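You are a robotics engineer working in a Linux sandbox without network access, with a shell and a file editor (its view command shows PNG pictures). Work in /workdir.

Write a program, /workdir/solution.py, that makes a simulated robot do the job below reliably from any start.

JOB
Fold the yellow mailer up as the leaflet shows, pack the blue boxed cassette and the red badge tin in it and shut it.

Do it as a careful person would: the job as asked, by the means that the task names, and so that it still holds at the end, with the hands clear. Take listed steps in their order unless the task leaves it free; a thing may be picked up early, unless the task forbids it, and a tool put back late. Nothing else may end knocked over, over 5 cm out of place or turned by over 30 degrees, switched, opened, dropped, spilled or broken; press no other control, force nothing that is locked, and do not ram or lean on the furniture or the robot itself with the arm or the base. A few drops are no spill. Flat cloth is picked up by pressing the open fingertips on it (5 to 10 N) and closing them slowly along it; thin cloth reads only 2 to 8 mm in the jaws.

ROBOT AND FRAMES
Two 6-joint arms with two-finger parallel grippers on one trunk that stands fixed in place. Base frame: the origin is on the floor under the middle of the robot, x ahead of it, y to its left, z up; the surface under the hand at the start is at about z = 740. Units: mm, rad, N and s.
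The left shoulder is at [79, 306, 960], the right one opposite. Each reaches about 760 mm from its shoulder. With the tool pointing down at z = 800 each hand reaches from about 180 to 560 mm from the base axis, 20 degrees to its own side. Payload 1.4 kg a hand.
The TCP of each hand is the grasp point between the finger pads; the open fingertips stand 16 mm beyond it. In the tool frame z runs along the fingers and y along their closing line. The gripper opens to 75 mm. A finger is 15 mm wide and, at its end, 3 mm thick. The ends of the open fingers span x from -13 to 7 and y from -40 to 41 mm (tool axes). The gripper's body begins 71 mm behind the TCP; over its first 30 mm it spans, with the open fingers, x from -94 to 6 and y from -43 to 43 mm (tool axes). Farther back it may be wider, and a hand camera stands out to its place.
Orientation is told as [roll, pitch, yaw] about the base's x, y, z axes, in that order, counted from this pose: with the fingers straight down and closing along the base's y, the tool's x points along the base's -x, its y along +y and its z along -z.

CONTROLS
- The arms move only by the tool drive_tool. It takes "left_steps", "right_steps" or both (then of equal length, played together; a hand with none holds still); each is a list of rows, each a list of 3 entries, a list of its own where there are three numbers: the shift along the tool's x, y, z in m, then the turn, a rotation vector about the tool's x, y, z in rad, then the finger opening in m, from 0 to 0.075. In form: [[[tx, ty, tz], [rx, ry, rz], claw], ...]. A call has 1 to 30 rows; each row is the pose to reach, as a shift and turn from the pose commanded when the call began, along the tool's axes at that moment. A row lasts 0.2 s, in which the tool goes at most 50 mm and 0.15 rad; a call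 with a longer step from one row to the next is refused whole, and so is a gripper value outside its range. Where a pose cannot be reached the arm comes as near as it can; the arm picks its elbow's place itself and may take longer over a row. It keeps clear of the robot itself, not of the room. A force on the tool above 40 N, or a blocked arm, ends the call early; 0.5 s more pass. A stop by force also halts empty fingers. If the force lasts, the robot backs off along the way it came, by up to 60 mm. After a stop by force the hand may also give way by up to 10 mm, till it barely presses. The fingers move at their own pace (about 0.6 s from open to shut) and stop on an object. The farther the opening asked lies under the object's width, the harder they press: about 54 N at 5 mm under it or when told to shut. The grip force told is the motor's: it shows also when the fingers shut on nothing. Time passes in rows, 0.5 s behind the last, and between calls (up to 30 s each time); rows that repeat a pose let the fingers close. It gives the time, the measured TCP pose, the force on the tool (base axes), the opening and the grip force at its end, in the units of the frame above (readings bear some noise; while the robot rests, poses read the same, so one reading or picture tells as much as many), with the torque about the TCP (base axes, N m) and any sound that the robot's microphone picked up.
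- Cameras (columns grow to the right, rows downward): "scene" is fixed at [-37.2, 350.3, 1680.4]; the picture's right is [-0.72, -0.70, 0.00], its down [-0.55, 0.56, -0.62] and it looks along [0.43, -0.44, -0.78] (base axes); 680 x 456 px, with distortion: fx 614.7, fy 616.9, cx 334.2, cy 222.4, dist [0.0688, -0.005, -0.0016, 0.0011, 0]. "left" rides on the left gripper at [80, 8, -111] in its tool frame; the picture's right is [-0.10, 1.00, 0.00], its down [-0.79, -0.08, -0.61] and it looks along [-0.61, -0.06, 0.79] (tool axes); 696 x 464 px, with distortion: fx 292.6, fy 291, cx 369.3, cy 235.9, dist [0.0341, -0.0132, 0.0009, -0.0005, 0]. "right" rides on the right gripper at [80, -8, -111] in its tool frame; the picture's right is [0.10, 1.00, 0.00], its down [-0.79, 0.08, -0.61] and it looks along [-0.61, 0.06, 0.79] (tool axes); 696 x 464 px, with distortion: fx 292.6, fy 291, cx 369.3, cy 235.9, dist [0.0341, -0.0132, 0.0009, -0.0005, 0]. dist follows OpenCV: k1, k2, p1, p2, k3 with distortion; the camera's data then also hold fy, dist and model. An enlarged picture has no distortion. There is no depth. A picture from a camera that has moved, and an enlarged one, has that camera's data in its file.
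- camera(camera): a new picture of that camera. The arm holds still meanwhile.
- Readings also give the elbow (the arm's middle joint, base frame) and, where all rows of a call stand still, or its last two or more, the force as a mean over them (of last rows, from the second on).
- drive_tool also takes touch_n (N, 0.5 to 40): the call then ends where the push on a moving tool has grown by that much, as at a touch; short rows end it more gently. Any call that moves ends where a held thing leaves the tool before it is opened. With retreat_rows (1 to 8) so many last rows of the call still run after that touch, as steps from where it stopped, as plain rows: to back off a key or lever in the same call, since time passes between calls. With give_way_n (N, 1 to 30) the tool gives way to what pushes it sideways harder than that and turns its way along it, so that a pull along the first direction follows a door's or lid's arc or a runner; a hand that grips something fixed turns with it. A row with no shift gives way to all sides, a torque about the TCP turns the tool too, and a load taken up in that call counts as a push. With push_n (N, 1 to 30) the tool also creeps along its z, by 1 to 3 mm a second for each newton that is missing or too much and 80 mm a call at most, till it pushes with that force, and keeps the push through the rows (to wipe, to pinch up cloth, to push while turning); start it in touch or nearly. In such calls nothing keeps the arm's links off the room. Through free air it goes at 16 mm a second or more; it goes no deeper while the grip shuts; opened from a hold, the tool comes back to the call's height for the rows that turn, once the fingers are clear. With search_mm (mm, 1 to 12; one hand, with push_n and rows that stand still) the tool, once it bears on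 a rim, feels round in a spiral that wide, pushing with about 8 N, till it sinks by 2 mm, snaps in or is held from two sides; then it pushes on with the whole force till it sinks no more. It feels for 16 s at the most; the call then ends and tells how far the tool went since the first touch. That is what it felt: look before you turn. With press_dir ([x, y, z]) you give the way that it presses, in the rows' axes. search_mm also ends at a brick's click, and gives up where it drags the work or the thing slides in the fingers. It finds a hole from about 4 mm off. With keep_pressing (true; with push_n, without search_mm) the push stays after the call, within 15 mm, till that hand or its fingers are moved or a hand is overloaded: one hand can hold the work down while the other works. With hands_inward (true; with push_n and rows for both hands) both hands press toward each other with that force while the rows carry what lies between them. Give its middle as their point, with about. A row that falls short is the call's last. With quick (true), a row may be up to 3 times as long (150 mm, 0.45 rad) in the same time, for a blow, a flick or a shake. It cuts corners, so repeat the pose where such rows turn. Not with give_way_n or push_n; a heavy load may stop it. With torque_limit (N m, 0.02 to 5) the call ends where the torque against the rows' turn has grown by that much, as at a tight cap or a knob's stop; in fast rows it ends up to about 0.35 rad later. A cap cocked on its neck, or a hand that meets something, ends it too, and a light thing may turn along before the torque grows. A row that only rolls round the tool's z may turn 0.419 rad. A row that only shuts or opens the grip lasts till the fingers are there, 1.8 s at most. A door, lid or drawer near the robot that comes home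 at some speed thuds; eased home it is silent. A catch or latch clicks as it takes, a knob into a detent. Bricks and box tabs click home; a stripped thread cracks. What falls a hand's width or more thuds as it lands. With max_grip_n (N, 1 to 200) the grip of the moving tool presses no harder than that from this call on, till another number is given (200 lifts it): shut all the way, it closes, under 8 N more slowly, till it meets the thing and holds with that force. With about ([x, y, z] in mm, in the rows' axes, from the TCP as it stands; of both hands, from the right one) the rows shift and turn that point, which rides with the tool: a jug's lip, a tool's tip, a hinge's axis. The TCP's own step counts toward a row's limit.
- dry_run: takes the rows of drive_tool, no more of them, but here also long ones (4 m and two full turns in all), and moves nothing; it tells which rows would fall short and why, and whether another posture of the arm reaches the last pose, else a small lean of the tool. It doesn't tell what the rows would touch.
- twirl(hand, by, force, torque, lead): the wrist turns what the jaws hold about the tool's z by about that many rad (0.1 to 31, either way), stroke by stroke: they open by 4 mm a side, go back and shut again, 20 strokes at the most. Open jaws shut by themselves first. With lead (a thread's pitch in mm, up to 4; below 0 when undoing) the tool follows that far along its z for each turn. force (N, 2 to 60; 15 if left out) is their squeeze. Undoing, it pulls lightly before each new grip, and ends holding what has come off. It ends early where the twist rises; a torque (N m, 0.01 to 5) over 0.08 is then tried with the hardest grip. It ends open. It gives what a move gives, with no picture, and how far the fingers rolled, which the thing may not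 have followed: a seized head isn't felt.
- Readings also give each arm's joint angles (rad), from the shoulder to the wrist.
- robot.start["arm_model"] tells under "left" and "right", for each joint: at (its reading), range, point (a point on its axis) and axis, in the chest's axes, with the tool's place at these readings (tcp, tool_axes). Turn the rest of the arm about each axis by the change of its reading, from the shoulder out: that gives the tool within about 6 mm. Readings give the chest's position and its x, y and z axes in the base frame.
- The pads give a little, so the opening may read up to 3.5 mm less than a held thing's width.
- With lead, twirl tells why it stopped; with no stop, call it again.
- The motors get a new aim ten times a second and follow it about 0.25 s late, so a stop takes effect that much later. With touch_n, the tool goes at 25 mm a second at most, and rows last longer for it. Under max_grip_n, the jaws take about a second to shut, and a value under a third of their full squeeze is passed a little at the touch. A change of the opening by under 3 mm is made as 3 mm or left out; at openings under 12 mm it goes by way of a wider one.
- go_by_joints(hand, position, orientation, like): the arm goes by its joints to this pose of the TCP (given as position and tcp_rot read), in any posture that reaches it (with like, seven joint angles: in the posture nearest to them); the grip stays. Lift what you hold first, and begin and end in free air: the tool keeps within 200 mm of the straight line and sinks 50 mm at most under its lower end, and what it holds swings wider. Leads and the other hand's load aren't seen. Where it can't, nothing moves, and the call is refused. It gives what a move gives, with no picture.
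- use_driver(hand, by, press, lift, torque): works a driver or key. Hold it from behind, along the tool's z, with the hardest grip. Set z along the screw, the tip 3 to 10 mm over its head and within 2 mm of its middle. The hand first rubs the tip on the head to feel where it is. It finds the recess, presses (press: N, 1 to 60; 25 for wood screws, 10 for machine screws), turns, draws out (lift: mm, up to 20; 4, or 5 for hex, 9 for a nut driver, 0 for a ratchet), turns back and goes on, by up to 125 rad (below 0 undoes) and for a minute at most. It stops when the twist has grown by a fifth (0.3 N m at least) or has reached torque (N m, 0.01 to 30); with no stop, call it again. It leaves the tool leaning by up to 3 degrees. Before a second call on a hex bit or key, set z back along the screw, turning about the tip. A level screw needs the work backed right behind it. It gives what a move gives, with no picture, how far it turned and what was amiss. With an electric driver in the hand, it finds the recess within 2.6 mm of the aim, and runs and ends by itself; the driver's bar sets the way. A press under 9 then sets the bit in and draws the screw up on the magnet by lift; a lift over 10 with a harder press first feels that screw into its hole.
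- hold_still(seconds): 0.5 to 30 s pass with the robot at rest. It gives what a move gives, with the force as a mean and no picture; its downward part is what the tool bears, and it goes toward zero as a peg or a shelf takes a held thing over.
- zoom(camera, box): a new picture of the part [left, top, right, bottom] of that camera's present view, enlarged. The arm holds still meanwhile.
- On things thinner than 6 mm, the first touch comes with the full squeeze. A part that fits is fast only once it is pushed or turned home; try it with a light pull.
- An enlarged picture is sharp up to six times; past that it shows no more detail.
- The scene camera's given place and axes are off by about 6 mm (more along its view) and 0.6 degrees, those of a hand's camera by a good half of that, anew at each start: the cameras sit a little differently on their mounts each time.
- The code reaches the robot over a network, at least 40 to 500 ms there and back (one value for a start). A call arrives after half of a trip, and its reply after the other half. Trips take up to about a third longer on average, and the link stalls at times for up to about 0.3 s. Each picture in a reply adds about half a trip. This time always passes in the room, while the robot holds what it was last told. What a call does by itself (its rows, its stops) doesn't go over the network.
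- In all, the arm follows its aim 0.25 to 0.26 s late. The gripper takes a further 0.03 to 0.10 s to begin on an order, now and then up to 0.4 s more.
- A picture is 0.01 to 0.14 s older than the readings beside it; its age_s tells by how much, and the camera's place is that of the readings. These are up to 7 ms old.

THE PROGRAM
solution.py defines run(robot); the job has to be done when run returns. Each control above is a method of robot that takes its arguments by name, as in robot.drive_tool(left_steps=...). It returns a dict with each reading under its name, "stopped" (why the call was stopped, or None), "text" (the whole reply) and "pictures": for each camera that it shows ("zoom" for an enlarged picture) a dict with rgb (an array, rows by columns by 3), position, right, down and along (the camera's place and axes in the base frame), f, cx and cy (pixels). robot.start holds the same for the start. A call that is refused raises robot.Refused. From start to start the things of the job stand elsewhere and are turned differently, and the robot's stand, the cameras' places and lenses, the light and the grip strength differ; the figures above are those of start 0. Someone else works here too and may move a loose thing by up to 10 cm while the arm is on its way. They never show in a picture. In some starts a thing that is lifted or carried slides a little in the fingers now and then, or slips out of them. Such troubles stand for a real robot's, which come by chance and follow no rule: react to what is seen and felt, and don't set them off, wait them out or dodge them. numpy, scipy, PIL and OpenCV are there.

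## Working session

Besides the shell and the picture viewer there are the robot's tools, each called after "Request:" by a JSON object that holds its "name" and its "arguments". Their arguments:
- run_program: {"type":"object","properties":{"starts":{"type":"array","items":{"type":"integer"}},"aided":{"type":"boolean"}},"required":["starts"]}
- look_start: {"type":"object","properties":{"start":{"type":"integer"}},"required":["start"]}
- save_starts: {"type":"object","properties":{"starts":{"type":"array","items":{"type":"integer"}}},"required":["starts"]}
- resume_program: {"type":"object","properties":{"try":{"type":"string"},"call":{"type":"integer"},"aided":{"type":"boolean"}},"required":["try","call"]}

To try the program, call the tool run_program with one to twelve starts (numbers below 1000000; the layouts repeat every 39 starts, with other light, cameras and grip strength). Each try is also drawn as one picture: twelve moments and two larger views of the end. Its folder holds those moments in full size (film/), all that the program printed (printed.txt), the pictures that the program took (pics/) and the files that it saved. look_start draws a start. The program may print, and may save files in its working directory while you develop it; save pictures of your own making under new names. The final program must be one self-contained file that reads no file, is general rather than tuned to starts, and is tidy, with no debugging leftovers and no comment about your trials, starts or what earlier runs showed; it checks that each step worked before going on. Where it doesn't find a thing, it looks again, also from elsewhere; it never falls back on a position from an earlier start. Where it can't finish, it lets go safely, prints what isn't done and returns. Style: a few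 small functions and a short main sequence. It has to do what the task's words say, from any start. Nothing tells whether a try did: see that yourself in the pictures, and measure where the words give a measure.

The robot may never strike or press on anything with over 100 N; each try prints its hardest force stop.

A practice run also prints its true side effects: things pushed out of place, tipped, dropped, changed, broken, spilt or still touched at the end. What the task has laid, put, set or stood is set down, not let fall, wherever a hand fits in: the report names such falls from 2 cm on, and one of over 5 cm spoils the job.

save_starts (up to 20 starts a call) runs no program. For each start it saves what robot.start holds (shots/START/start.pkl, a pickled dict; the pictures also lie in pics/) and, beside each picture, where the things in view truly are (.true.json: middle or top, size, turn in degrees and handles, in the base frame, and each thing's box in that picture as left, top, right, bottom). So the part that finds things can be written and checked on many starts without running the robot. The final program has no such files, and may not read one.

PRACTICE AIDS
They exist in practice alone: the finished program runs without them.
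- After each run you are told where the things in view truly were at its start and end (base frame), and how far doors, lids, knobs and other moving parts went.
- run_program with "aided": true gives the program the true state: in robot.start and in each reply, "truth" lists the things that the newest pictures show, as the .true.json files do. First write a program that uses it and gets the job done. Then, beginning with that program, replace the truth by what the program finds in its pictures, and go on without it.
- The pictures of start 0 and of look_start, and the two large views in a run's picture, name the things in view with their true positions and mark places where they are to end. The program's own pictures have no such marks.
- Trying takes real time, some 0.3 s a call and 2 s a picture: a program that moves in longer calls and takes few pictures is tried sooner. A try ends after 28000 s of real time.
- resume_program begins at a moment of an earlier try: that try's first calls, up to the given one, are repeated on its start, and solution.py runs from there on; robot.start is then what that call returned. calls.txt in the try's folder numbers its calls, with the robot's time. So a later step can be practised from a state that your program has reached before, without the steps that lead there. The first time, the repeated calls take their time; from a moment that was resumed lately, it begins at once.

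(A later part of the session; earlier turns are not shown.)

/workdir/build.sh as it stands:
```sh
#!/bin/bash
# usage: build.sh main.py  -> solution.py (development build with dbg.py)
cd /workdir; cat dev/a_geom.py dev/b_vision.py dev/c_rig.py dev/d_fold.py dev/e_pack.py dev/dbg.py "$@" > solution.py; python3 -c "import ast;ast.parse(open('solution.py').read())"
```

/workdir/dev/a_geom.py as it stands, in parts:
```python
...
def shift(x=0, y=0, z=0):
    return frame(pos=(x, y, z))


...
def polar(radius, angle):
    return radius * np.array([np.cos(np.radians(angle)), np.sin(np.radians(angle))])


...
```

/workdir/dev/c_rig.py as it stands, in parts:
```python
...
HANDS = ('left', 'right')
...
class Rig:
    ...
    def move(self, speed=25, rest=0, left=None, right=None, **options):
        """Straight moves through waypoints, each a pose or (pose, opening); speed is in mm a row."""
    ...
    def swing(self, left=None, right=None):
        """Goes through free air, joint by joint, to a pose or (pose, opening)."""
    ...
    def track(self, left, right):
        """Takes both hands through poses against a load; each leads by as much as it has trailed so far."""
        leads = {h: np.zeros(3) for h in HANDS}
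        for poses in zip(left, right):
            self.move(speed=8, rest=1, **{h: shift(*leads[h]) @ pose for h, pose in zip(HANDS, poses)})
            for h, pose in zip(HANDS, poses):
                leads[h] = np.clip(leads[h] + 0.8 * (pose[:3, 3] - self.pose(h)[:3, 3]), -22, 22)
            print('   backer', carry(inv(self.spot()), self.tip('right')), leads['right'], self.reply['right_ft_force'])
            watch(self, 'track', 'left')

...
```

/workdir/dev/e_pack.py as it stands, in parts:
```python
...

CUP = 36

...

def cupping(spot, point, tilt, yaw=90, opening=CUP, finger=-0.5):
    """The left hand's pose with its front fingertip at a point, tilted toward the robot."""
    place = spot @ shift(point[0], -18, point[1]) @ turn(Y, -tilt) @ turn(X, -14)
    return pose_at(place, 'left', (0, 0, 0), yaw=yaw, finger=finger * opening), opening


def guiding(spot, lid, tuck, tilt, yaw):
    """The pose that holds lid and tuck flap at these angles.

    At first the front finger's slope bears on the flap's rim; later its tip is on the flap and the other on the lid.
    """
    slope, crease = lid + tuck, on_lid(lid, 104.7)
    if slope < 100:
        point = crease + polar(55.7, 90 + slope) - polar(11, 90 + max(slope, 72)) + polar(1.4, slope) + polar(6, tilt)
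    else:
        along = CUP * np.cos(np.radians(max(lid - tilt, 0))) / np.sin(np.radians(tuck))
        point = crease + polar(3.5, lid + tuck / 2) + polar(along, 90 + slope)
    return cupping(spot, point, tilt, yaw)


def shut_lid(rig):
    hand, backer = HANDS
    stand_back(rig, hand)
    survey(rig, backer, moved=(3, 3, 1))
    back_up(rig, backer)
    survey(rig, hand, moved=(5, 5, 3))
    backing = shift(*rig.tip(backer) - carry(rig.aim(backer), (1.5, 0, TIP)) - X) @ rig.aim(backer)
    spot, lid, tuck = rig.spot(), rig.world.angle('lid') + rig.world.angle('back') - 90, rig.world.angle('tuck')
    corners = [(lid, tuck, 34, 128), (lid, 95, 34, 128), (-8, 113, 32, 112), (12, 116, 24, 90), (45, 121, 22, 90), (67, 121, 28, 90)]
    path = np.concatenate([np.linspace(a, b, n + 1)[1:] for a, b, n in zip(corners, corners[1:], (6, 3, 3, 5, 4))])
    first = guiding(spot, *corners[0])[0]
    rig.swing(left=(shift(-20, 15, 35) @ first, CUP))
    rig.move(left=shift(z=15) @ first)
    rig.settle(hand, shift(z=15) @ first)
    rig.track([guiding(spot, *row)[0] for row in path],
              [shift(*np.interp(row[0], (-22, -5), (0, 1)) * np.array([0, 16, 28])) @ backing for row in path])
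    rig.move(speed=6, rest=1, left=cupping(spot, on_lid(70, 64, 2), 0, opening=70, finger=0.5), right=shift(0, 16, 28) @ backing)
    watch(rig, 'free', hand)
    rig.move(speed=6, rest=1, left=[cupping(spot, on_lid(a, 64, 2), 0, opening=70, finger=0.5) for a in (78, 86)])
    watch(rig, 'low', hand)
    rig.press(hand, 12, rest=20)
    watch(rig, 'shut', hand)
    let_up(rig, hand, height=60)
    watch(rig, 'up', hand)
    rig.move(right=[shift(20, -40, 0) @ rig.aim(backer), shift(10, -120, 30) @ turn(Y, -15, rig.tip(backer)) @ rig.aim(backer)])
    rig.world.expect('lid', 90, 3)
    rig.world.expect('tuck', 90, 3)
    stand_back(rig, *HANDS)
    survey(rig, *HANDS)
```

```bash
cd /workdir; cat dev/d_fold.py
```

```text
# ---------------------------------------------------------------- basic handling

REACH_OF_TIP = 4.5
PIVOT = (0, 45, 0)


def behind(radius, angle):
    """Where a fingertip is, seen along a crease, that holds a panel at this angle."""
    return polar(radius, angle) + polar(REACH_OF_TIP, angle - 90)


def stand_back(rig, *hands, out=180, height=160):
    """Takes hands to where they are out of the way and see the mailer."""
    spot = shift(*rig.world.box()[:3, 3])
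    rig.swing(**{h: (pose_at(spot, h, (-40, out, height), lean=30, pitch=height / 4 - 35), 75) for h in hands})


def survey(rig, *cameras, moved=(5, 5, 2), **_):
    rig.world.doubt(np.arange(3), moved)
    return rig.look(*cameras)


def raised(hand, pose, height):
    """A pose above another. The higher it is, the more it leans toward the shoulder: the wrist needs that."""
    tip = carry(pose, (0, 0, TIP))
    axis = np.cross(Z, (60, 300 * SIDE[hand], 0) - tip)
    return shift(z=height) @ turn(unit(axis), height * np.interp(np.linalg.norm(axis), (250, 350), (0, 0.14)), tip) @ pose


def come_down(rig, hand, pose, opening, height=90):
    """Brings a hand from above to just over a pose."""
    rig.swing(**{hand: (raised(hand, pose, height), opening)})
    rig.move(speed=30, rest=2, **{hand: shift(z=8) @ pose})
    rig.settle(hand, shift(z=8) @ pose)


def bear_down(rig, hand, force, **options):
    """Presses the fingertips on flat card, which also tells their true height."""
    rig.press(hand, force, **options)
    rig.world.touched(hand, rig.joints[hand], rig.gaps[hand], TABLE + 2 * HALF_CARD - force / 20)


def hold_down(rig, hand, pose, opening, force=22, height=90):
    come_down(rig, hand, pose, opening, height)
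    bear_down(rig, hand, force, keep_pressing=True)


def let_up(rig, *hands, height=100):
    rig.move(speed=35, rest=1, **{h: raised(h, rig.aim(h), height) for h in hands})
    for hand in hands:
        rig.rebase(hand)


def follow(rig, move, *hands):
    """Takes note of a move of the mailer and looks where it has got to."""
    box = move @ rig.world.box()
    rig.world.doubt(np.arange(3), (12, 12, 6), (*box[:2, 3], rotvec(box)[2]))
    stand_back(rig, *hands)
    survey(rig, *hands)


def touching(hand, point, back=0):
    """The pose with the fingertips at a point, as upright as the reach allows or, to push outward, tilted back."""
    lean = np.interp(-SIDE[hand] * point[1], (-100, 180), (12 * back, 34))
    pitch = np.interp(point[0], (310, 370, 600), (10 * back, 30 * back, 32))
    return pose_at(shift(*point), hand, (0, 0, 0), lean=lean, pitch=pitch)


def shove(rig, hand, force, points, back=0):
    """Slides pressed fingertips through points, and then eases their sideways pull."""
    aim = carry(rig.aim(hand), (1.5, 0, TIP))
    for point in [*points, points[-1], points[-1]]:
        to_go = (point - rig.tip(hand)) * (1, 1, 0)
        if np.linalg.norm(to_go) > 6:
            aim = np.maximum(aim + to_go, (300, -600, 0))
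            rig.press(hand, force, touching(hand, aim, back), rest=1, speed=20)
    rig.press(hand, 6, touching(hand, np.r_[rig.tip(hand)[:2], aim[2]], back), rest=1, keep_pressing=hand == 'left')


def plan_turn(box, pivot, by):
    """Where on the blank's rim the right fingertip turns it farthest about the pivot, and by how much."""
    rim = (EDGE_BEYOND < 0) & (EDGE_OWNER > 0)
    points = carry(box, EDGE_POINTS[rim] + 4 * EDGE_NORMALS[rim]) - HALF_CARD * Z
    radii = np.linalg.norm(points - pivot, axis=1)
    outward = (points - pivot) / radii[:, None]
    ways = np.sign(by) * np.cross(Z, outward)
    squareness = -np.sum(ways * (EDGE_NORMALS[rim] @ box[:3, :3].T), 1)

    def on_card(ahead, out):
        return panel_at(carry(inv(box), points + ahead * ways + out * outward)) >= 0
    usable = (radii > 110) & (squareness > 0.45)
    for out in (-8, 0, 8):
        usable &= ~on_card(-12, out) & np.any([on_card(ahead, out) for ahead in (8, 16, 24, 32)], 0)
    angles = np.linspace(0, by, 19)
    x, y, _ = np.array([carry(turn(Z, a, pivot), points) for a in angles]).T
    within = (x > max(310, pivot[0] - 90)) & (y < pivot[1] - 55) & (np.hypot(x - 60, y + 300) < 560)
    steps = within.cumprod(1).sum(1) * usable
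    best = np.argmax((steps - 1) * (radii + 300 * squareness))
    if steps[best] < 2:
        raise Failed('no edge of the blank can be pushed')
    return points[best], radii[best], angles[steps[best] - 1]


def turn_blank(rig, by):
    """Turns the flat blank about the left fingertips by pushing on its rim with the right ones."""
    pivot = rig.tip('left')
    point, radius, by = plan_turn(rig.world.box(), pivot, by)

    def place(angle, lead):
        return carry(turn(Z, angle + np.sign(by) * np.degrees(lead / radius), pivot), point)
    come_down(rig, 'right', touching('right', place(0, -12), by > 0), 0, 70)
    rig.press('right', 6)
    rig.world.touched('right', rig.joints['right'], 0, TABLE - 0.3)
    print('turn', by, 'at', carry(inv(rig.world.box()), point))
    shove(rig, 'right', 6, [place(a, 9) for a in np.linspace(0, by, 2 + int(abs(by) / 18))[1:]], by > 0)
    let_up(rig, 'right', height=70)
    return turn(Z, by, pivot)


def drag_blank(rig, by):
    shove(rig, 'left', 10, [rig.tip('left') + by + 5 * unit(by)])
    return shift(*by)


def slide_blank(rig, goal):
    """Brings the flat blank to a place: the left hand drags it and is the pivot about which the right turns it."""
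    stand_back(rig, 'right')
    hold_down(rig, 'left', touching('left', carry(rig.world.box(), PIVOT)), 0, 7)
    for _ in range(9):
        now = rig.world.box()
        off, by = carry(goal, PIVOT) - carry(now, PIVOT), rotvec(goal @ inv(now))[2]
        if np.linalg.norm(off) > 18:
            follow(rig, drag_blank(rig, off), 'right')
        elif abs(by) > 7:
            follow(rig, turn_blank(rig, by), 'right')
        else:
            return let_up(rig, 'left')
    raise Failed('the blank does not follow the fingers')


def turn_box(rig, goal):
    """Takes the mailer by its upright front wall to a new place."""
    now, tilt = rig.world.box(), 90 - rig.world.angle('front')
    out, height = polar(42, 90 - tilt)
    grip = pose_at(now @ turn(Z, 180), 'right', (-35, -54 - out, height), lean=-tilt)
    stand_back(rig, 'left', out=350)
    come_down(rig, 'right', grip, 40, 200)
    rig.move(rest=6, max_grip_n=30, right=(grip, 0))
    by, middle = rotvec(goal @ inv(now))[2], now[:3, 3]
    moves = [shift(*(goal[:3, 3] - middle) * part + 2 * Z) @ turn(Z, by * part, middle) for part in np.linspace(0, 1, 7)]
    rig.move(speed=15, rest=1, right=[m @ grip for m in moves] + [goal @ inv(now) @ grip])
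    rig.move(rest=3, right=(rig.aim('right'), 40))
    rig.move(right=raised('right', rig.aim('right'), 100))
    rig.world.doubt(2 + NAMES.index('front'), 2)
    follow(rig, goal @ inv(now), *HANDS)


def pinch_up(rig, name, ahead, roll=50):
    """Gives a flat flap a first bend: one fingertip presses inside its crease, the other lifts its edge."""
    hand, world = 'right', rig.world
    _, crease, axis, outline = PANELS[name]
    outward = np.cross(Z, axis)
    width = (outline @ outward[:2]).max() - crease @ outward

    def pinch(angle, opening):
        spot = rig.spot()
        inside = carry(inv(spot) @ world.box(), crease - 8 * outward)[1] * SIDE[hand]
        return pose_at(spot, hand, (ahead, inside, HALF_CARD), lean=-np.sign(inside) * angle,
                       finger=-np.sign(inside) * opening / 2)
    rig.swing(**{hand: (raised(hand, pinch(-2.4, 75), 60), 75)})
    survey(rig, hand, moved=(2, 2, 0.5))
    come_down(rig, hand, pinch(-2.4, 75), 75, 25)
    lag = rig.aim(hand) @ inv(pinch(-2.4, 75))
    rig.press(hand, 20, rest=8)
    rig.move(rest=8, max_grip_n=14, **{hand: (lag @ pinch(-2.4, width + 8), width - 12)})
    rig.press(hand, 20, [lag @ pinch(a, width + 8) for a in (-1.8, -1.2, -0.6, 0, 0.5, 1, 2, 3, 5, 8)], rest=0)
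    rig.press(hand, 20, [lag @ pinch(a, width + 6) for a in np.linspace(14, roll, 7)], rest=0)
    rig.move(rest=3, **{hand: (shift(z=10) @ lag @ pinch(roll, 75), 75)})
    rig.move(**{hand: [shift(z=45) @ lag @ pinch(roll / 2, 75), raised(hand, lag @ pinch(0, 75), 80)]})
    rig.rebase(hand)
    world.expect(name, max(20, world.angle(name)), 10)
    survey(rig, hand)


def lift_flap(rig, name, ahead):
    for _ in range(4):
        pinch_up(rig, name, ahead)
        if rig.world.angle(name) > 18:
            return
    raise Failed(f'the {name} flap does not come up')


# ---------------------------------------------------------------- front and back walls

def bend_wall(rig, name, hand, angle):
    """Pushes the front or the back wall over to an angle while the other hand holds the base down."""
    world, holder = rig.world, OTHER[hand]
    stand_back(rig, *HANDS, height=160 if name == 'back' else 240)
    if name == 'back':
        hold_down(rig, holder, pose_at(rig.spot(), holder, (-30, 18, 0), lean=25), 0, 18)
    else:
        come_down(rig, holder, pose_at(rig.spot(), holder, (-30, -12, 30)), 0, 210)
        rig.move(rest=1, **{holder: pose_at(rig.spot(), holder, (-30, 15, 8))})
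        bear_down(rig, holder, 18, keep_pressing=True)
    survey(rig, hand, moved=(8, 8, 2))
    spot, now = rig.spot(), world.angle(name)

    def tip(place):
        return pose_at(spot, hand, (-30, 54 + place[0], place[1]), lean=50)

    def push(*places, speed=14):
        rig.move(speed=speed, rest=1, **{hand: [tip(p) for p in places]})

    def begin_at(place):
        rig.swing(**{hand: (raised(hand, tip(np.add(place, (20, 0))), 50), 0)})
        rig.move(**{hand: tip(place)})
        rig.settle(hand, tip(place))
    if name == 'front':
        begin_at((72, 11) if now < 45 else behind(50, now - 25))
        push((50, 11) if now < 45 else behind(50, now), behind(48, max(now, 40)))
    else:
        begin_at((235, 9))
        if now < 20:
            arc = [polar(r, a) for r, a in ((178, 32), (176, 50), (173, 70), (170, 95))]
            push((205, 9), (198, 45), (172, 50), *arc)
            push(*arc[::-1], (200, 70), (200, 14), speed=30)
        push((100, 14), behind(50, 35), behind(50, 60))
    push(*[behind(50, a) for a in np.linspace(80, angle, 6)])
    rig.settle(hand, tip(behind(50, angle)), gain=1)
    rig.wait(20)
    watch(rig, 'bent', hand)
    push(*[behind(50, a) for a in np.linspace(angle, 65, 6)[1:]], (90, 50), speed=20)
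    world.expect(name, 0.67 * angle - 12, 6)
    for side in (1, -1):
        world.expect((name + ' ear', side), -15, 12)
    if name == 'back':
        world.expect('lid', -12, 10)
        world.doubt(2 + NAMES.index('tuck'), 8)
    else:
        rig.move(**{holder: pose_at(spot, holder, (-30, -12, 40))})
    let_up(rig, holder, height=100 if name == 'back' else 200)
    stand_back(rig, *HANDS, height=240)
    survey(rig, *HANDS)


def set_crease(rig, name, bend, angle, wanted):
    """Bends a crease further and further till it stays within the wanted angles by itself."""
    for _ in range(4):
        bend(angle)
        rest = rig.world.angle(name)
        if rest > wanted[0]:
            return
        if rest > 45:
            angle = min(angle + (np.mean(wanted) - rest) / 0.7, 175)
    raise Failed(f'the {name} does not stay up')


# ---------------------------------------------------------------- ears and side walls

EAR = [3, 22, 50, 70, 135]
MAILER_SIDE = {'left': -1, 'right': 1}


def hold_base(rig, hand):
    hold_down(rig, hand, pose_at(rig.spot(), hand, (-20, 8, 0), lean=25, pitch=15), 0, 18, 100)


def release_base(rig, hand):
    let_up(rig, hand, height=100)
    rig.move(speed=40, **{hand: shift(y=130 * SIDE[hand]) @ rig.aim(hand)})
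    stand_back(rig, hand)


def bend_ear(rig, hand, wall, angle):
    """Turns an ear in to an angle with the closed fingers."""
    spot, end = rig.spot(), 1 if wall == 'back' else -1
    name = (wall + ' ear', MAILER_SIDE[hand])

    def tip(radius, turned, height=20):
        out, inward = behind(radius, turned)
        swung = np.interp(turned, EAR[3:], (0, 1)) * (end > 0)
        return pose_at(spot, hand, (end * (56 - inward), 80 + out, height), lean=47 - EAR[0] * swung,
                       pitch=EAR[1] * (end > 0) * (1 - swung), yaw=-EAR[2] * swung)
    first = rig.world.angle(name) - 35
    rig.swing(**{hand: (shift(y=SIDE[hand] * 70) @ tip(45, first, 70), 0)})
    rig.move(**{hand: tip(45, first, 11)})
    rig.move(speed=12, rest=1, **{hand: [tip(np.interp(a, (20, 70), (42, 38)), a, np.interp(a, (20, 70), (11, 20)))
                                         for a in np.linspace(first + 20, angle, 9)]})
    rig.settle(hand, tip(38, angle), gain=1)
    rig.wait(12)
    watch(rig, 'bent', hand)
    rig.move(speed=14, **{hand: [tip(34, 135, 24), tip(30, 110, 32), tip(30, 85, 40), tip(30, 60, 48),
                                 shift(y=SIDE[hand] * 60) @ tip(45, 50, 80)]})
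    rig.world.expect(name, 0.63 * angle - 10, 12)
    rig.world.doubt(2 + NAMES.index(wall), 3)
    stand_back(rig, hand)
    survey(rig, hand, moved=(3, 3, 2))


def hold_ears(rig, hand):
    """Nips the ears of one side and slides down them, which draws the back and the front wall upright."""
    starts = [pose_at(rig.spot(), hand, (ahead, 80, height), pitch=22) for ahead, height in ((18, 22), (-14, 18), (0, 14))]
    come_down(rig, hand, shift(z=-8) @ starts[0], 60, 110)
    lag = rig.aim(hand) @ inv(starts[0])
    for k, start in enumerate(starts):
        if k:
            rig.move(rest=2, **{hand: (rig.aim(hand), 24)})
            rig.move(speed=12, rest=1, **{hand: lag @ start})
        rig.move(rest=7, max_grip_n=15, **{hand: (lag @ start, 0)})
        watch(rig, 'nipped', hand)
        rig.move(speed=4, rest=2, **{hand: shift(z=TABLE - 4 - carry(start, (0, 0, TIP))[2]) @ lag @ start})
        watch(rig, 'slid', hand)
    rig.press(hand, 15, keep_pressing=True)
    for name in ('front', 'back', ('front ear', MAILER_SIDE[hand]), ('back ear', MAILER_SIDE[hand])):
        rig.world.expect(name, 91, 3)
    survey(rig, OTHER[hand], moved=(5, 5, 2))


# The inner fingertip's distance from the middle and its height; the hand's lean, pitch and opening.
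LIFT = [(220, 9, 45, 8, 0), (176, 9, 50, 8, 0), (166, 30, 48, 8, 0), (146, 53, 45, 15, 0), (122, 70, 45, 22, 38),
        (90, 78, 45, 25, 38), (57, 72, 45, 25, 39)]
ROLL = [(57, 47, 45, 25, 39), (55, 32, 30, 25, 34), (53, 16, 14, 25, 33), (52, 0, 2, 25, 33),
        (69, 11, 0, 25, 16), (76, 8, 0, 25, 8.5), (76, -2, 0, 25, 8.5)]


def roll_side(rig, hand, loosen=False):
    """Lifts a side strip and rolls it over the ears: the inner finger folds, the outer one backs the wall."""
    spot, side, holder = rig.spot(), MAILER_SIDE[hand], OTHER[hand]
    lift, roll = ([(pose_at(spot, hand, (-2, out, height), lean=lean, pitch=pitch, finger=-opening / 2), opening)
                   for out, height, lean, pitch, opening in rows] for rows in (LIFT, ROLL))
    rig.swing(**{hand: (raised(hand, lift[0][0], 80), 0)})
    rig.move(**{hand: lift[0]})
    rig.settle(hand, lift[0][0])
    rig.move(speed=10, **{hand: lift[1:4]})
    watch(rig, 'lifted', hand)
    rig.move(speed=8, rest=1, **{hand: lift[4:]})
    watch(rig, 'up', hand)
    if loosen:
        rig.press(holder, 15, (rig.aim(holder), 16), rest=4, keep_pressing=True)
    rig.move(speed=6, rest=1, **{hand: roll[0]})
    rig.press(hand, 12, rest=59)
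    watch(rig, 'creased', hand)
    rig.rebase(hand)
    rig.move(speed=6, rest=1, **{hand: roll[1:4]})
    watch(rig, 'down', hand)
    rig.move(speed=2, rest=6, max_grip_n=200, **{hand: roll[4:]})
    watch(rig, 'squeezed', hand)
    if rig.gaps[hand] > 11:
        raise Failed('jammed')
    wall = rig.tip(hand)
    rig.move(rest=3, **{hand: (rig.aim(hand), 30)})
    watch(rig, 'open', hand)
    top = shift(*wall[:2], TABLE + 66) @ frame(spot[:3, :3]) @ pose_at(np.eye(4), hand, (0, 0, 0), pitch=25)
    rig.move(rest=3, **{hand: [shift(z=22) @ top, (shift(z=22) @ top, 0)]})
    rig.move(rest=1, **{hand: shift(z=6) @ top})
    rig.settle(hand, shift(z=6) @ top, within=1.5)
    rig.press(hand, 20, rest=10)
    watch(rig, 'pressed', hand)
    if rig.tip(hand)[2] < TABLE + 55:
        raise Failed('sprung')
    let_up(rig, hand, height=50)
    for name in ('outer', 'top', 'inner', 'front ear', 'back ear'):
        rig.world.expect((name, side), 90, 2)
    for name in ('front', 'back'):
        rig.world.expect(name, 88, 2)
    stand_back(rig, hand)
    survey(rig, hand, moved=(4, 4, 2))


def hold_wall(rig, hand):
    """Holds the box by a finished side wall."""
    pose = pose_at(rig.spot(), hand, (-24, 80, 22), pitch=28)
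    come_down(rig, hand, pose, 32, 75)
    rig.move(rest=6, max_grip_n=40, **{hand: (rig.aim(hand), 0)})
    rig.press(hand, 10, keep_pressing=True)
    survey(rig, OTHER[hand], moved=(4, 4, 2))


def release_wall(rig, hand):
    rig.move(rest=3, **{hand: (rig.aim(hand), 32)})
    let_up(rig, hand, height=75)
    stand_back(rig, hand)


def lying(x, y, yaw):
    return shift(x, y, TABLE + HALF_CARD) @ turn(Z, yaw)


def prepare(rig, ahead, limit):
    middle = min(-110, limit - 375)
    slide_blank(rig, lying(ahead - 45, middle, -90))
    stand_back(rig, 'left', out=400)
    for side in (1, -1):
        lift_flap(rig, ('inner', side), 0)
    slide_blank(rig, lying(ahead, middle + 45, 180))
    stand_back(rig, 'left', out=300)
    lift_flap(rig, 'front', -35)
    lift_flap(rig, 'tuck', -10)


def raise_walls(rig):
    for name, hand in (('back', 'right'), ('front', 'left')):
        set_crease(rig, name, lambda angle: bend_wall(rig, name, hand, angle), 152, (80, 90))


def fold_ears(rig, hand):
    for wall in ('front', 'back'):
        set_crease(rig, (wall + ' ear', MAILER_SIDE[hand]), lambda angle: bend_ear(rig, hand, wall, angle), 155, (55, 90))


def fold_sides(rig):
    hold_base(rig, 'right')
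    fold_ears(rig, 'left')
    release_base(rig, 'right')
    hold_base(rig, 'left')
    fold_ears(rig, 'right')
    release_base(rig, 'left')
    roll_sides(rig)


def roll_sides(rig):
    hold_ears(rig, 'left')
    roll_side(rig, 'right', True)
    let_up(rig, 'left', height=100)
    stand_back(rig, 'left')
    hold_wall(rig, 'right')
    roll_side(rig, 'left')
    release_wall(rig, 'right')
```

```bash
cd /workdir; cat dev/mock.py /tmp/t5.py dev/x6.py dev/x5.py dev/x4.py dev/x_common.py
```

```text
"""offline: perfect robot, reports reach and clearance per calling function"""
import inspect, collections
from scipy.spatial import ConvexHull
exec(open('/workdir/dev/off.py').read())
import os
for f in ('d_fold','e_pack'):
    if os.path.exists(f'/workdir/dev/{f}.py'): exec(open(f'/workdir/dev/{f}.py').read())
def watch(*a,**k): pass
def grid(outline):
    lo,hi=outline.min(0),outline.max(0)
    g=np.stack(np.meshgrid(np.arange(lo[0],hi[0],6),np.arange(lo[1],hi[1],6)),-1).reshape(-1,2)
    g=g[[cv2.pointPolygonTest(outline.astype(np.float32),tuple(p),False)>=0 for p in g]]
    return np.c_[g,0*g[:,0]]
CLOUD={n:np.r_[grid(PANELS[n][3]),EDGE_POINTS[EDGE_OWNER==k]] for k,n in enumerate(NAMES)}
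PIECES=['finger','finger','body','wrist','camera','stalk']
EQ=[ConvexHull(p).equations for p in hand_hulls(0)]
def surface(p):
    w=np.random.RandomState(0).dirichlet(np.ones(len(p))*.15,150); return np.r_[p,w@p]
def depth(tool,gap,pts):
    q=carry(inv(tool),pts); out=[]
    for k,e in enumerate(EQ):
        qq=q-(0,(gap/2,-gap/2,0,0,0,0)[k],0)
        out.append(-(qq@e[:,:3].T+e[:,3]).max(1).min())
    return out
def nm(n): return n if isinstance(n,str) else n[0]+'LR'[n[1]>0]
def arms_near(W,js):
    def links(h):
        ch=W.chains[h]; L=ch.links(js[h]); P=[carry(t,p) for t,p in zip(L,ch.points)]; T=L[-1]@ch.tool
        return {'fore':np.linspace(P[2],P[3],8),'hand':np.r_[np.linspace(P[3],P[4],3),np.linspace(P[4],carry(T,(-44,0,-90)),4)]}
    A,B=links('left'),links('right')
    return [(np.linalg.norm(A[a][:,None]-B[b][None],axis=2).min(),a,b) for a in A for b in B]
class Mock(Rig):
    def __init__(self,start,box,stand=None):
        self.world=World(start); self.note(start); self.command=dict(self.joints); self.opening={h:75. for h in HANDS}
        self.world.x[:3]=box; self.found=collections.OrderedDict(); self.rows=0; self.pics=0; self.hit=True; self.carrying=False; self.places={}
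        self.obst={} if stand is None else {'cassette':np.array([(stand[0]+a,stand[1]+b,818) for a in (-9,9) for b in range(-55,56,5)]),'stand':np.array([(stand[0]+a,stand[1]+b,760) for a in range(-35,36,10) for b in range(-65,66,10)])}
    def where(self):
        st=[f for f in inspect.stack(0) if f.filename=='<string>' and f.function not in ('where','move','swing','play','settle','press','<lambda>','<dictcomp>','<module>','set_crease')]
        return '<'.join(f'{f.function}:{f.lineno}' for f in st[:2])
    def put(self,w,k,v): d=self.found.setdefault(w,{}); d[k]=min(d.get(k,1e9),v) if k[:4]=='ARMS' else max(d.get(k,-1e9),v)
    def play(self,tracks,**o):
        w=self.where(); W=self.world
        obst={nm(n):carry(t,CLOUD[n]) for n,t in W.panels().items() if n!='base'}|self.obst
        n=len(next(iter(tracks.values()))); self.rows+=n+2.5*np.ceil(n/30)+2
        for i in range(n):
            for h,t in tracks.items():
                d,a=apart(W.chains[h].pose(self.command[h]),W.chains[h].pose(t[i][0]))
                if d>50 or a>8.5: self.put(w,'STEP',max(d,a))
                self.command[h],self.opening[h]=t[i]
            self.joints=dict(self.command); self.gaps=dict(self.opening)
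            if i%3==0:
                for d,a,b in arms_near(W,self.joints):
                    if d<(150 if 'fore' in (a,b) else 125): self.put(w,f'ARMS {a}-{b}',d)
            for h in tracks:
                ch=W.chains[h]; q=self.joints[h]; m=np.minimum(q-ch.limits[0],ch.limits[1]-q)
                if m.min()<8: self.put(w,f'{h[0]}:J{JOINTS[m.argmin()]+1}',-m.min())
                if q[2]>self.ELBOW[1] or q[2]<self.ELBOW[0]: self.put(w,f'{h[0]}:elbow',q[2])
                if not self.hit: continue
                T=self.pose(h); g=self.gaps[h]
                for k,p in enumerate(hand_hulls(g)):
                    z=carry(T,p[4:] if k<2 else p)[:,2].min()-TABLE
                    if z<8: self.put(w,f'{h[0]}:{PIECES[k]}/table',-z)
                for k,p in enumerate(hand_hulls(g)):
                    q=carry(T,surface(p)); q=q[(q[:,2]<905)&(q[:,2]>790)&(abs(q[:,1])<470)]
                    if len(q) and q[:,0].min()<185: self.put(w,f'{h[0]}:{PIECES[k]}/shelf',185-q[:,0].min())
                O=OTHER[h]; other={'hand':np.concatenate([carry(self.pose(O),surface(p)) for p in hand_hulls(self.gaps[O])])} if np.linalg.norm(T[:3,3]-self.pose(O)[:3,3])<330 else {}
                for name,pts in (obst|other).items():
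                    for k,d in enumerate(depth(T,g,pts)):
                        if d>(-10 if name in('hand','cassette','stand') else -3): self.put(w,f'{h[0]}:{PIECES[k]}/{name}',d)
    ELBOW=(-1e9,1e9)
    def wait(self,t): self.rows+=5*t
    def rebase(self,h): self.rows+=6
    def look(self,*c):
        self.pics+=len(c); W=self.world
        if W.angle('front ear' and ('front ear',-1))>50 and W.angle(('outer',1))<5 and not hasattr(self,'sag'):
            self.sag=1; W.expect('back',73,1); W.expect('lid',-25,1); W.expect('front',76,1)
        return {}
    def report(self,least=0,only=None):
        for w,d in self.found.items():
            t=' '.join(f'{k}={v:.0f}' for k,v in d.items() if (v>least or ':J' in k or 'cass' in k) and not (only and k[0]!=only and '/' in k))
            if t: print(w,t)
        self.found.clear(); print('time',self.rows*.2,'pics',self.pics)
World.touched=lambda *a: None

def seek(rig,name):
    hand=PICKER[name]; x,y=rig.places[name][:2,3]
    rig.swing(**{hand: (raised(hand, pose_at(shift(max(x - 25, 300), y, TABLE), hand, (0, 0, 0)), 135), 75)})
    return 'upright',rig.places[name]
_grasp=grasp
def grasp(*a): _grasp(*a); return True
exec(open('/workdir/dev/mock.py').read())
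for stand,tin,last in (((346,243),(313,-442),-162),((552,429),(472,-410),-55)):
    r=Mock(load(1),(390,last,-90)); W=r.world; r.sag=1
    for n in NAMES[1:]: W.expect(n,{'lid':-25,'tuck':22}.get(n,0 if n[0]=='wing' else 90),1)
    r.places={'cassette':shift(*stand,TABLE),'tin':shift(*tin,TABLE)}
    try:
        stand_back(r,*HANDS); hold_wall(r,'right'); carry_box(r,lying(374,0,-90))
        pack_cassette(r); pack_tin(r); fold_wings(r)
        if 'shut_lid' in globals(): shut_lid(r)
    except Failed as e: print('FAILED',e)
    r.report(0)


def run(robot):
    rig, c = resumed(robot, ('049_start1', 523)); W = rig.world
    try:
        shut_lid(rig)
    except Failed as e:
        print('FAILED', e)
    rig.robot.hold_still(seconds=20)
    watch(rig, 'end', 'left')


def run(robot):
    rig, c = resumed(robot, ('047_start1', 402)); W = rig.world
    rig.places = {'cassette': shift(346, 243, TABLE), 'tin': shift(313, -442, TABLE)}
    try:
        hold_wall(rig, 'right')
        carry_box(rig, lying(374, 0, -90))
        pack_cassette(rig)
        pack_tin(rig)
        fold_wings(rig)
        shut_lid(rig)
    except Failed as e:
        print('FAILED', e)
    rig.robot.hold_still(seconds=0.5)


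def run(robot):
    rig = begin(robot); W = rig.world
    try:
        calibrate_aided(rig)
        tin, stand = TRUTH['red badge tin']['centre'], TRUTH['blue boxed cassette']['centre']
        ahead = max(375, min(W.x[0], tin[0]) - 25)
        middle, last = min(-110, stand[1] - 375), min(-55, stand[1] - 405)
        stand_back(rig, *HANDS)
        rig.swing(right=pose_at(shift(*tin), 'right', (0, 0, 100))); rig.robot.camera(camera='right')
        park_tin(rig, TRUTH['red badge tin']['centre'], min(middle - 300, last - 280))
        prepare(rig, ahead, stand[1])
        raise_walls(rig)
        turn_box(rig, lying(ahead, last, -90))
    except Failed as e:
        print('FAILED', e)
    rig.robot.hold_still(seconds=0.5)


def calibrate_aided(rig):
    W = rig.world
    m = TRUTH['yellow mailer']; W.x[:3] = *m['centre'][:2], m['yaw']
    c = np.r_[W.x[:2], TABLE]
    for lean, yaw, out, up in ((0, 10, 130, 130), (25, 70, 140, 90), (-5, 0, 130, 60)):
        goals = {h: shift(*c + (-20, s * out, up)) @ turn(X, -s * lean) @ turn(Z, -s * yaw) @ frame(TOOL_DOWN) for h, s in SIDE.items()}
        rig.swing(**goals)
        vs = [rig.view(h) for h in HANDS]
        print([W.fit_fingertips(v) for v in vs], np.sum(list(W.fit(vs).values()), 0), W.x[:3])
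    print(W.x[19:31], W.x[31:43])


def press(rig, hand, pose, depth=8):
    rig.move(**{hand: shift(z=12) @ pose})
    rig.settle(hand, shift(z=12) @ pose)
    rig.move(speed=6, rest=1, **{hand: shift(z=-12 - depth) @ rig.aim(hand)})


def lean_dir(x=0, y=0):
    return unit((np.tan(np.radians(x)), np.tan(np.radians(y)), -1))


def st(rig, hand, tag):
    B = inv(rig.world.box()); g = rig.gaps[hand] / 2
    print(f'[{rig.robot.n}]', tag, 'tips', carry(B @ rig.pose(hand), [(1.5, -g, TIP), (1.5, g, TIP)]).ravel(), 'aim-pose', carry(B @ rig.aim(hand), (0, 0, TIP)) - carry(B @ rig.pose(hand), (0, 0, TIP)),
          'rot', rotvec(B @ rig.aim(hand) @ inv(B @ rig.pose(hand))), 'F', B[:3, :3] @ rig.reply[hand + '_ft_force'], 'gap', rig.gaps[hand], rig.reply[hand + '_grasp_force'])
```

```bash
cd /workdir; python3 - <<'E'
import re
p='dev/e_pack.py'; s=open(p).read()
s=s.replace("CUP = 36","CUP = 45")
s=s.replace("def guiding(spot, lid, tuck, tilt, yaw):","def guiding(spot, lid, tuck, tilt, yaw, opening):")
s=s.replace("""        along = CUP * np.cos(np.radians(max(lid - tilt, 0))) / np.sin(np.radians(tuck))
        point = crease + polar(3.5, lid + tuck / 2) + polar(along, 90 + slope)
    return cupping(spot, point, tilt, yaw)""","""        along = (CUP * np.cos(np.radians(max(lid - tilt, 0))) - 2) / np.sin(np.radians(tuck))
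        point = crease + polar(1.4, slope) + polar(along, 90 + slope)
    return cupping(spot, point, tilt, yaw, opening)""")
s=s.replace("def cupping(spot, point, tilt, yaw=90, opening=CUP, finger=-0.5):","def cupping(spot, point, tilt, yaw, opening, finger=-0.5):")
s=s.replace("""    corners = [(lid, tuck, 34, 128), (lid, 95, 34, 128), (-8, 113, 32, 112), (12, 116, 24, 90), (45, 121, 22, 90), (67, 121, 28, 90)]
    path = np.concatenate([np.linspace(a, b, n + 1)[1:] for a, b, n in zip(corners, corners[1:], (6, 3, 3, 5, 4))])""",
"""    corners = [(lid, tuck, 34, 128, 36), (lid, 92, 34, 128, 36), (-10, 102, 26, 112, 55), (8, 102, -2, 90, 72),
               (22, 104, 0, 90, CUP), (45, 112, 12, 90, CUP), (68, 119, 18, 90, CUP)]
    path = np.concatenate([np.linspace(a, b, n + 1)[1:] for a, b, n in zip(corners, corners[1:], (5, 3, 3, 3, 4, 4))])""")
s=s.replace("rig.swing(left=(shift(-20, 15, 35) @ first, CUP))","rig.swing(left=(shift(-20, 15, 35) @ first, 36))")
s=s.replace("""    rig.track([guiding(spot, *row)[0] for row in path],
              [shift(*np.interp(row[0], (-22, -5), (0, 1)) * np.array([0, 16, 28])) @ backing for row in path])""",
"""    rig.track([guiding(spot, *row) for row in path],
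              [(shift(*np.interp(row[0], (-22, -5), (0, 1)) * np.array([0, 16, 28])) @ backing, 0) for row in path])""")
s=s.replace("0, opening=70, finger=0.5)","0, 90, 70, 0.5)")
open(p,'w').write(s)
p='dev/c_rig.py'; s=open(p).read()
s=s.replace("""        for poses in zip(left, right):
            self.move(speed=8, rest=1, **{h: shift(*leads[h]) @ pose for h, pose in zip(HANDS, poses)})
            for h, pose in zip(HANDS, poses):""","""        for goals in zip(left, right):
            self.move(speed=8, rest=1, **{h: (shift(*leads[h]) @ pose, opening) for h, (pose, opening) in zip(HANDS, goals)})
            for h, (pose, _) in zip(HANDS, goals):""")
open(p,'w').write(s)
E
python3 /tmp/t5.py 2>&1 | grep -v backer | grep -E "shut_lid|back_up|track|FAILED|time" | cut -c1-400
```

```text
back_up:195<shut_lid:227 r:finger/back=2 r:finger/wingR=1
track:126<shut_lid:238 r:finger/back=3 r:finger/lid=12 r:body/lid=13 r:finger/wingR=11 r:body/wingR=12 l:finger/tuck=1 ARMS hand-fore=144
shut_lid:240 r:finger/back=3 r:finger/lid=12 r:body/lid=13 r:finger/wingR=11 r:body/wingR=12 ARMS hand-fore=150
shut_lid:248 r:finger/lid=1 r:finger/wingR=2
time 278.5 pics 15
back_up:195<shut_lid:227 r:finger/back=2 r:finger/wingR=1
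track:126<shut_lid:238 r:finger/back=3 r:finger/lid=12 r:body/lid=13 r:finger/wingR=11 r:body/wingR=12 l:finger/tuck=1 ARMS hand-fore=144
shut_lid:240 r:finger/back=3 r:finger/lid=12 r:body/lid=13 r:finger/wingR=11 r:body/wingR=12 ARMS hand-fore=150
shut_lid:248 r:finger/lid=1 r:finger/wingR=2
time 280.6 pics 15
```

```bash
cd /workdir; ./build.sh dev/x_common.py dev/x6.py; cat dev/dbg.py
```

```text
def overlay(world, view, scale=1):
    im = np.clip(view.rgb, 0, 255)
    im = (255 * (im / 255) ** 0.8).astype(np.uint8)
    if scale != 1: im = cv2.resize(im, None, fx=scale, fy=scale, interpolation=cv2.INTER_CUBIC)
    mask = world.hand_mask(view)
    _, _, pixels, across = world.edges(view, mask, world.x, world.camera(view))
    if len(pixels):
        off, hit = find_edges(view, pixels, across, np.full(len(pixels), 3.0))
        for p, o, h in zip(pixels, off, hit):
            cv2.circle(im, tuple(np.round((p + .5) * scale - .5).astype(int)), 1, (0, 0, 255) if h and abs(o) < 1.8 else (255, 0, 0), -1)
    cs, _ = cv2.findContours(mask, cv2.RETR_LIST, cv2.CHAIN_APPROX_SIMPLE)
    cv2.drawContours(im, [(c * scale).astype(np.int32) for c in cs], -1, (0, 160, 0), 1)
    return im[..., ::-1]


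import pickle, copy
np.set_printoptions(suppress=True, precision=1, linewidth=220)
TRUTH = {}


def short(n):
    return n if isinstance(n, str) else n[0] + ('R' if n[1] > 0 else 'L')


class Spy:
    """Wraps the robot in development: numbers calls, keeps the truth."""
    def __init__(self, robot):
        self._r = robot; self.start = robot.start; self.n = 0; self.Refused = robot.Refused; self.keep(robot.start)
    def keep(self, r):
        if r.get('pictures') or self.n == 0:
            self.fresh = {t['name'].replace('yellow mailer ', ''): t for t in r.get('truth', [])}
            TRUTH.update(self.fresh)
    def __getattr__(self, name):
        def call(**kw):
            if RIG: record(RIG[0], self.n)
            self.n += 1
            r = getattr(self._r, name)(**kw)
            self.keep(r)
            odd = [l for l in r['text'].split('\n') if not l.startswith(('t:', 'left_', 'right_', 'chest', 'left joints', 'right joints', 'taken', 'stop')) and 'f, cx and cy' not in l]
            if odd or r['stopped']: print(f'   [{self.n}] {name}:', r['stopped'], '|', ' / '.join(odd)[:300])
            return r
        return call


def state(rig, tag=''):
    W = rig.world; s = f'[{rig.robot.n}] {tag}'
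    for h in HANDS:
        B = inv(W.box())
        s += f' | {h[0]} tip {carry(B @ rig.pose(h), (1.5, 0, TIP))} aim {carry(B @ rig.aim(h), (1.5, 0, TIP))} dr {apart(rig.pose(h), rig.aim(h))[1]:.1f} F {B[:3,:3] @ rig.reply[h + "_ft_force"]} g {rig.gaps[h]}'
    print(s)


def truth(rig, tag=''):
    f = rig.robot.fresh
    print(f'[{rig.robot.n}] {tag} TRUTH', {k: t['now'] for k, t in f.items() if 'now' in t and abs(t['now']) > 0.5}, [(k[:4], t['centre'], t['yaw'], t['tilt']) for k, t in f.items() if k in ('yellow mailer', 'blue boxed cassette', 'red badge tin')])


def snap(rig, tag, cams=('scene',)):
    vs = [rig.view(c) for c in cams]
    truth(rig, tag)
    return vs


def save_state(rig, name):
    pickle.dump(({k: v for k, v in rig.world.__dict__.items() if k != 'chains'}, rig.command, rig.opening, rig.robot.n), open(name, 'wb'))


import builtins
_LOG = open('log.txt', 'a') if __name__ != '__main__' else None
def print(*a, **k):
    builtins.print(*a, **k, file=_LOG, flush=True)

_view_init, _fit = View.__init__, World.fit
def _vi(self, camera, picture, joints, gaps):
    _view_init(self, camera, picture, joints, gaps); self.args = (camera, picture, joints, gaps)
View.__init__ = _vi
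FITS = [0]
def _f(self, views, *a, **k):
    before = copy.deepcopy(self)
    out = _fit(self, views, *a, **k)
    if _LOG:
        FITS[0] += 1
        pickle.dump((before.__dict__ | {'chains': None}, [v.args for v in views], self.x, dict(TRUTH)), open(f'fit{FITS[0]:03d}.pkl', 'wb'))
        ims = [cv2.copyMakeBorder(i := overlay(self, v), 0, max(0, 464 - i.shape[0]), 0, 0, 0)[:464] for v in views]
        cv2.imwrite(f'fit{FITS[0]:03d}.jpg', np.hstack(ims))
    return out
World.fit = _f


_play = Rig.play
MOVES = []
def _p(self, tracks, **o):
    out = _play(self, tracks, **o)
    if _LOG:
        with open('moves.pkl', 'ab') as f:
            pickle.dump(dict(n=self.robot.n, out=out, opts=o, command=dict(self.command), joints=dict(self.joints), raw={k: v for k, v in self.reply.items() if k not in ('pictures', 'truth')}, moved=list(tracks)), f)
    return out
Rig.play = _p


RIG = []
def record(rig, n):
    with open('states.pkl', 'ab') as f:
        pickle.dump((n, {k: v for k, v in rig.world.__dict__.items() if k != 'chains'}, {k: v for k, v in rig.__dict__.items() if k not in ('robot', 'world', 'reply')}), f)


def begin(robot):
    spy = Spy(robot)
    pickle.dump(robot.start, open('start.pkl', 'wb'))
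    rig = Rig(spy); RIG.append(rig)
    return rig


def states_of(run):
    out = {}
    with open(f'/workdir/runs/{run}/states.pkl', 'rb') as f:
        while True:
            try: n, w, r = pickle.load(f)
            except EOFError: return out
            out[n] = w, r


def resumed(robot, *cands):
    q = np.concatenate([np.degrees(robot.start[h + '_joint angles'])[JOINTS] for h in HANDS])
    def d(c):
        j = states_of(c[0])[c[1]][1]['joints']
        return abs(np.concatenate([j[h] for h in HANDS]) - q).sum()
    c = min(cands, key=d)
    print('resumed', c, d(c))
    return restore(robot, *c[:2]), c


def restore(robot, run, call):
    import shutil
    start = pickle.load(open(f'/workdir/runs/{run}/start.pkl', 'rb'))
    pickle.dump(start, open('start.pkl', 'wb'))
    spy = Spy(robot); now = spy.start; spy.start = start; spy.n = call
    rig = Rig(spy)
    ss = states_of(run); w, r = ss[call]
    rig.world.__dict__.update(w); rig.__dict__.update(r); rig.reply = now
    if call - 1 in ss and not now['stopped']:
        rig.command, rig.opening = ss[call - 1][1]['command'], ss[call - 1][1]['opening']
    RIG.append(rig)
    return rig


TNAME = {'front': 'front wall', 'back': 'back wall', 'lid': 'lid', 'tuck': 'tuck flap'}
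for _s, _w in ((1, 'right'), (-1, 'left')):
    TNAME.update({('front ear', _s): _w + ' front ear', ('back ear', _s): _w + ' back ear', ('wing', _s): _w + ' lid wing',
                  ('outer', _s): _w + ' outer wall', ('top', _s): _w + ' wall top', ('inner', _s): _w + ' inner wall'})
OVERRIDE = [True]
_look = Rig.look
def _l(self, *cams, **kw):
    seen = {}
    views = []
    for c in cams:
        views.append(self.view(c)); seen.update(self.robot.fresh)
    W = self.world
    out = W.locate(views, **kw)
    s = f'[{self.robot.n}] fit{FITS[0]} {"".join(c[0] for c in cams)} found {np.sum(list(out.values()), 0) if out else 0} box {W.x[:3]}'
    m = seen.get('yellow mailer')
    if m:
        e = W.x[:3] - (*m['centre'][:2], m['yaw']); e[2] = (e[2] + 180) % 360 - 180
        s += f' err {e} tilt {m["tilt"]}'
        if OVERRIDE[0] and (abs(e) > (14, 14, 5)).any():
            W.x[:3] -= e; s += ' OVERRIDE'
    for n in NAMES[1:]:
        t = seen.get(TNAME[n])
        if t and (abs(t['now']) > 1.5 or abs(W.angle(n)) > 1.5):
            s += f' {short(n)} {W.angle(n):.0f}/{t["now"]:.0f}'
            if OVERRIDE[0] and abs(W.angle(n) - t['now']) > 4:
                W.expect(n, t['now'], 1); s += '!'
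    print(s)
    return out
Rig.look = _l


def watch(rig, tag, hand, cam=None):
    B = inv(rig.spot()); g = rig.gaps[hand] / 2
    rig.robot.camera(camera=cam or hand)
    f = rig.robot.fresh
    print(f'[{rig.robot.n}]', tag, hand[0], 'tips', carry(B @ rig.pose(hand), [(1.5, -g, TIP), (1.5, g, TIP)]).ravel().round(), 'aim-pose', (carry(B @ rig.aim(hand), (0, 0, TIP)) - carry(B @ rig.pose(hand), (0, 0, TIP))).round(),
          'F', np.round(rig.reply[hand + '_ft_force']), 'gap', rig.gaps[hand], ' '.join(f'{short(n)}={f[TNAME[n]]["now"]:.0f}' for n in NAMES[1:] if TNAME[n] in f and abs(f[TNAME[n]]['now']) > 1.5 and (abs(f[TNAME[n]]['now'] - 90) > 4 or n[0] == 'wing' or n in ('lid', 'tuck') or rig.world.angle(('outer', -1)) < 45)),
          [(k[:4], t['centre'], t['yaw'], t['tilt']) for k, t in f.items() if k in ('yellow mailer', 'blue boxed cassette', 'red badge tin')])
```

Request:
{"name": "resume_program", "arguments": {"try": "049_start1", "call": 523, "aided": true}}

```text
start 1: the program ran to its end; ended at 1100 s after 70 calls; force stops 0; side effects: none; picture: runs/055_start1/film.png
truly, at the start (base frame, mm): yellow mailer middle [380.0, -99.0, 741.0], turned -87.0 degrees; blue boxed cassette middle [346.0, 243.0, 783.0], turned -89.0 degrees; yellow mailer inside top [384.0, -98.0, 743.0], turned -87.0 degrees; red badge tin middle [313.0, -359.0, 749.0], turned 164.0 degrees; yellow mailer left front ear middle [290.0, 0.0, 741.0], turned to -0.0 degrees (shut 90.0, open 0.0); yellow mailer left wall top middle [371.0, 49.0, 741.0], turned to 0.0 degrees (shut 90.0, open 0.0); yellow mailer left inner wall middle [369.0, 82.0, 741.0], turned to 0.0 degrees (shut 90.0, open 0.0); yellow mailer left outer wall middle [373.0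, 15.0, 741.0], turned to -0.0 degrees (shut 90.0, open 0.0); yellow mailer right front ear middle [303.0, -207.0, 741.0], turned to -0.0 degrees (shut 90.0, open 0.0); yellow mailer right outer wall middle [387.0, -213.0, 741.0], turned to -0.0 degrees (shut 90.0, open 0.0); yellow mailer right wall top middle [389.0, -246.0, 741.0], turned to 0.0 degrees (shut 90.0, open 0.0); yellow mailer front wall middle [296.0, -104.0, 741.0], turned to 0.0 degrees (shut 90.0, open 0.0); yellow mailer right inner wall middle [391.0, -280.0, 741.0], turned to 0.0 degrees (shut 90.0, open 0.0); yellow mailer left back ear middle [456.0, 10.0, 741.0], turned to 0.0 degrees (shut 90.0, open 0.0); yellow mailer right back ear middle [469.0, -197.0, 741.0], turned to 0.0 degrees (shut 90.0, open 0.0); cassette stand middle [346.0, 243.0, 750.0], turned -89.0 degrees
truly, at the end (base frame, mm): yellow mailer left wall top middle [382.0, 68.0, 803.0], turned to 86.8 degrees (shut 90.0, open 0.0); yellow mailer right wall top middle [381.0, -92.0, 803.0], turned to 90.1 degrees (shut 90.0, open 0.0); yellow mailer left outer wall middle [382.0, 71.0, 772.0], turned to 89.6 degrees (shut 90.0, open 0.0); cassette stand middle [348.0, 243.0, 750.0], turned -88.0 degrees; yellow mailer right outer wall middle [381.0, -96.0, 772.0], turned to 89.5 degrees (shut 90.0, open 0.0); yellow mailer left lid wing middle [383.0, 60.0, 778.0], turned to 88.8 degrees (shut 90.0, open 0.0); yellow mailer left inner wall middle [382.0, 64.0, 773.0], turned to 92.7 degrees (shut 90.0, open 0.0); yellow mailer right inner wall middle [381.0, -89.0, 773.0], turned to 89.2 degrees (shut 90.0, open 0.0); yellow mailer right lid wing middle [382.0, -80.0, 778.0], turned to 100.7 degrees (shut 90.0, open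 0.0); yellow mailer lid middle [382.0, -12.0, 800.0], turned to 91.5 degrees (shut 90.0, open 0.0); yellow mailer front wall middle [327.0, -12.0, 772.0], turned to 89.4 degrees (shut 90.0, open 0.0); yellow mailer tuck flap middle [330.0, -12.0, 771.0], turned to 88.1 degrees (shut 90.0, open 0.0); yellow mailer back wall middle [435.0, -13.0, 772.0], turned to 91.0 degrees (shut 90.0, open 0.0); mailer leaflet middle [754.0, -56.0, 873.0], turned -86.0 degrees
truly, parts that move: yellow mailer left front ear turns from 90 (shut) to 0 (open) degrees: -0 at the start, -0 to 89.5 on the way, 89.5 at the end; yellow mailer left wall top turns from 90 (shut) to 0 (open) degrees: 0 at the start, 0 to 87.3 on the way, 86.8 at the end; yellow mailer left inner wall turns from 90 (shut) to 0 (open) degrees: 0 at the start, 0 to 92.9 on the way, 92.7 at the end; yellow mailer left outer wall turns from 90 (shut) to 0 (open) degrees: -0 at the start, -0 to 89.6 on the way, 89.6 at the end; yellow mailer right front ear turns from 90 (shut) to 0 (open) degrees: -0 at the start, -0 to 89.5 on the way, 89.5 at the end; yellow mailer right outer wall turns from 90 (shut) to 0 (open) degrees: -0 at the start, -0 to 89.5 on the way, 89.5 at the end; yellow mailer right wall top turns from 90 (shut) to 0 (open) degrees: 0 at the start, 0 to 90.1 on the way, 90.1 at the end; yellow mailer front wall turns from 90 (shut) to 0 (open) degrees: 0 at the start, 0 to 89.6 on the way, 89.4 at the end
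```

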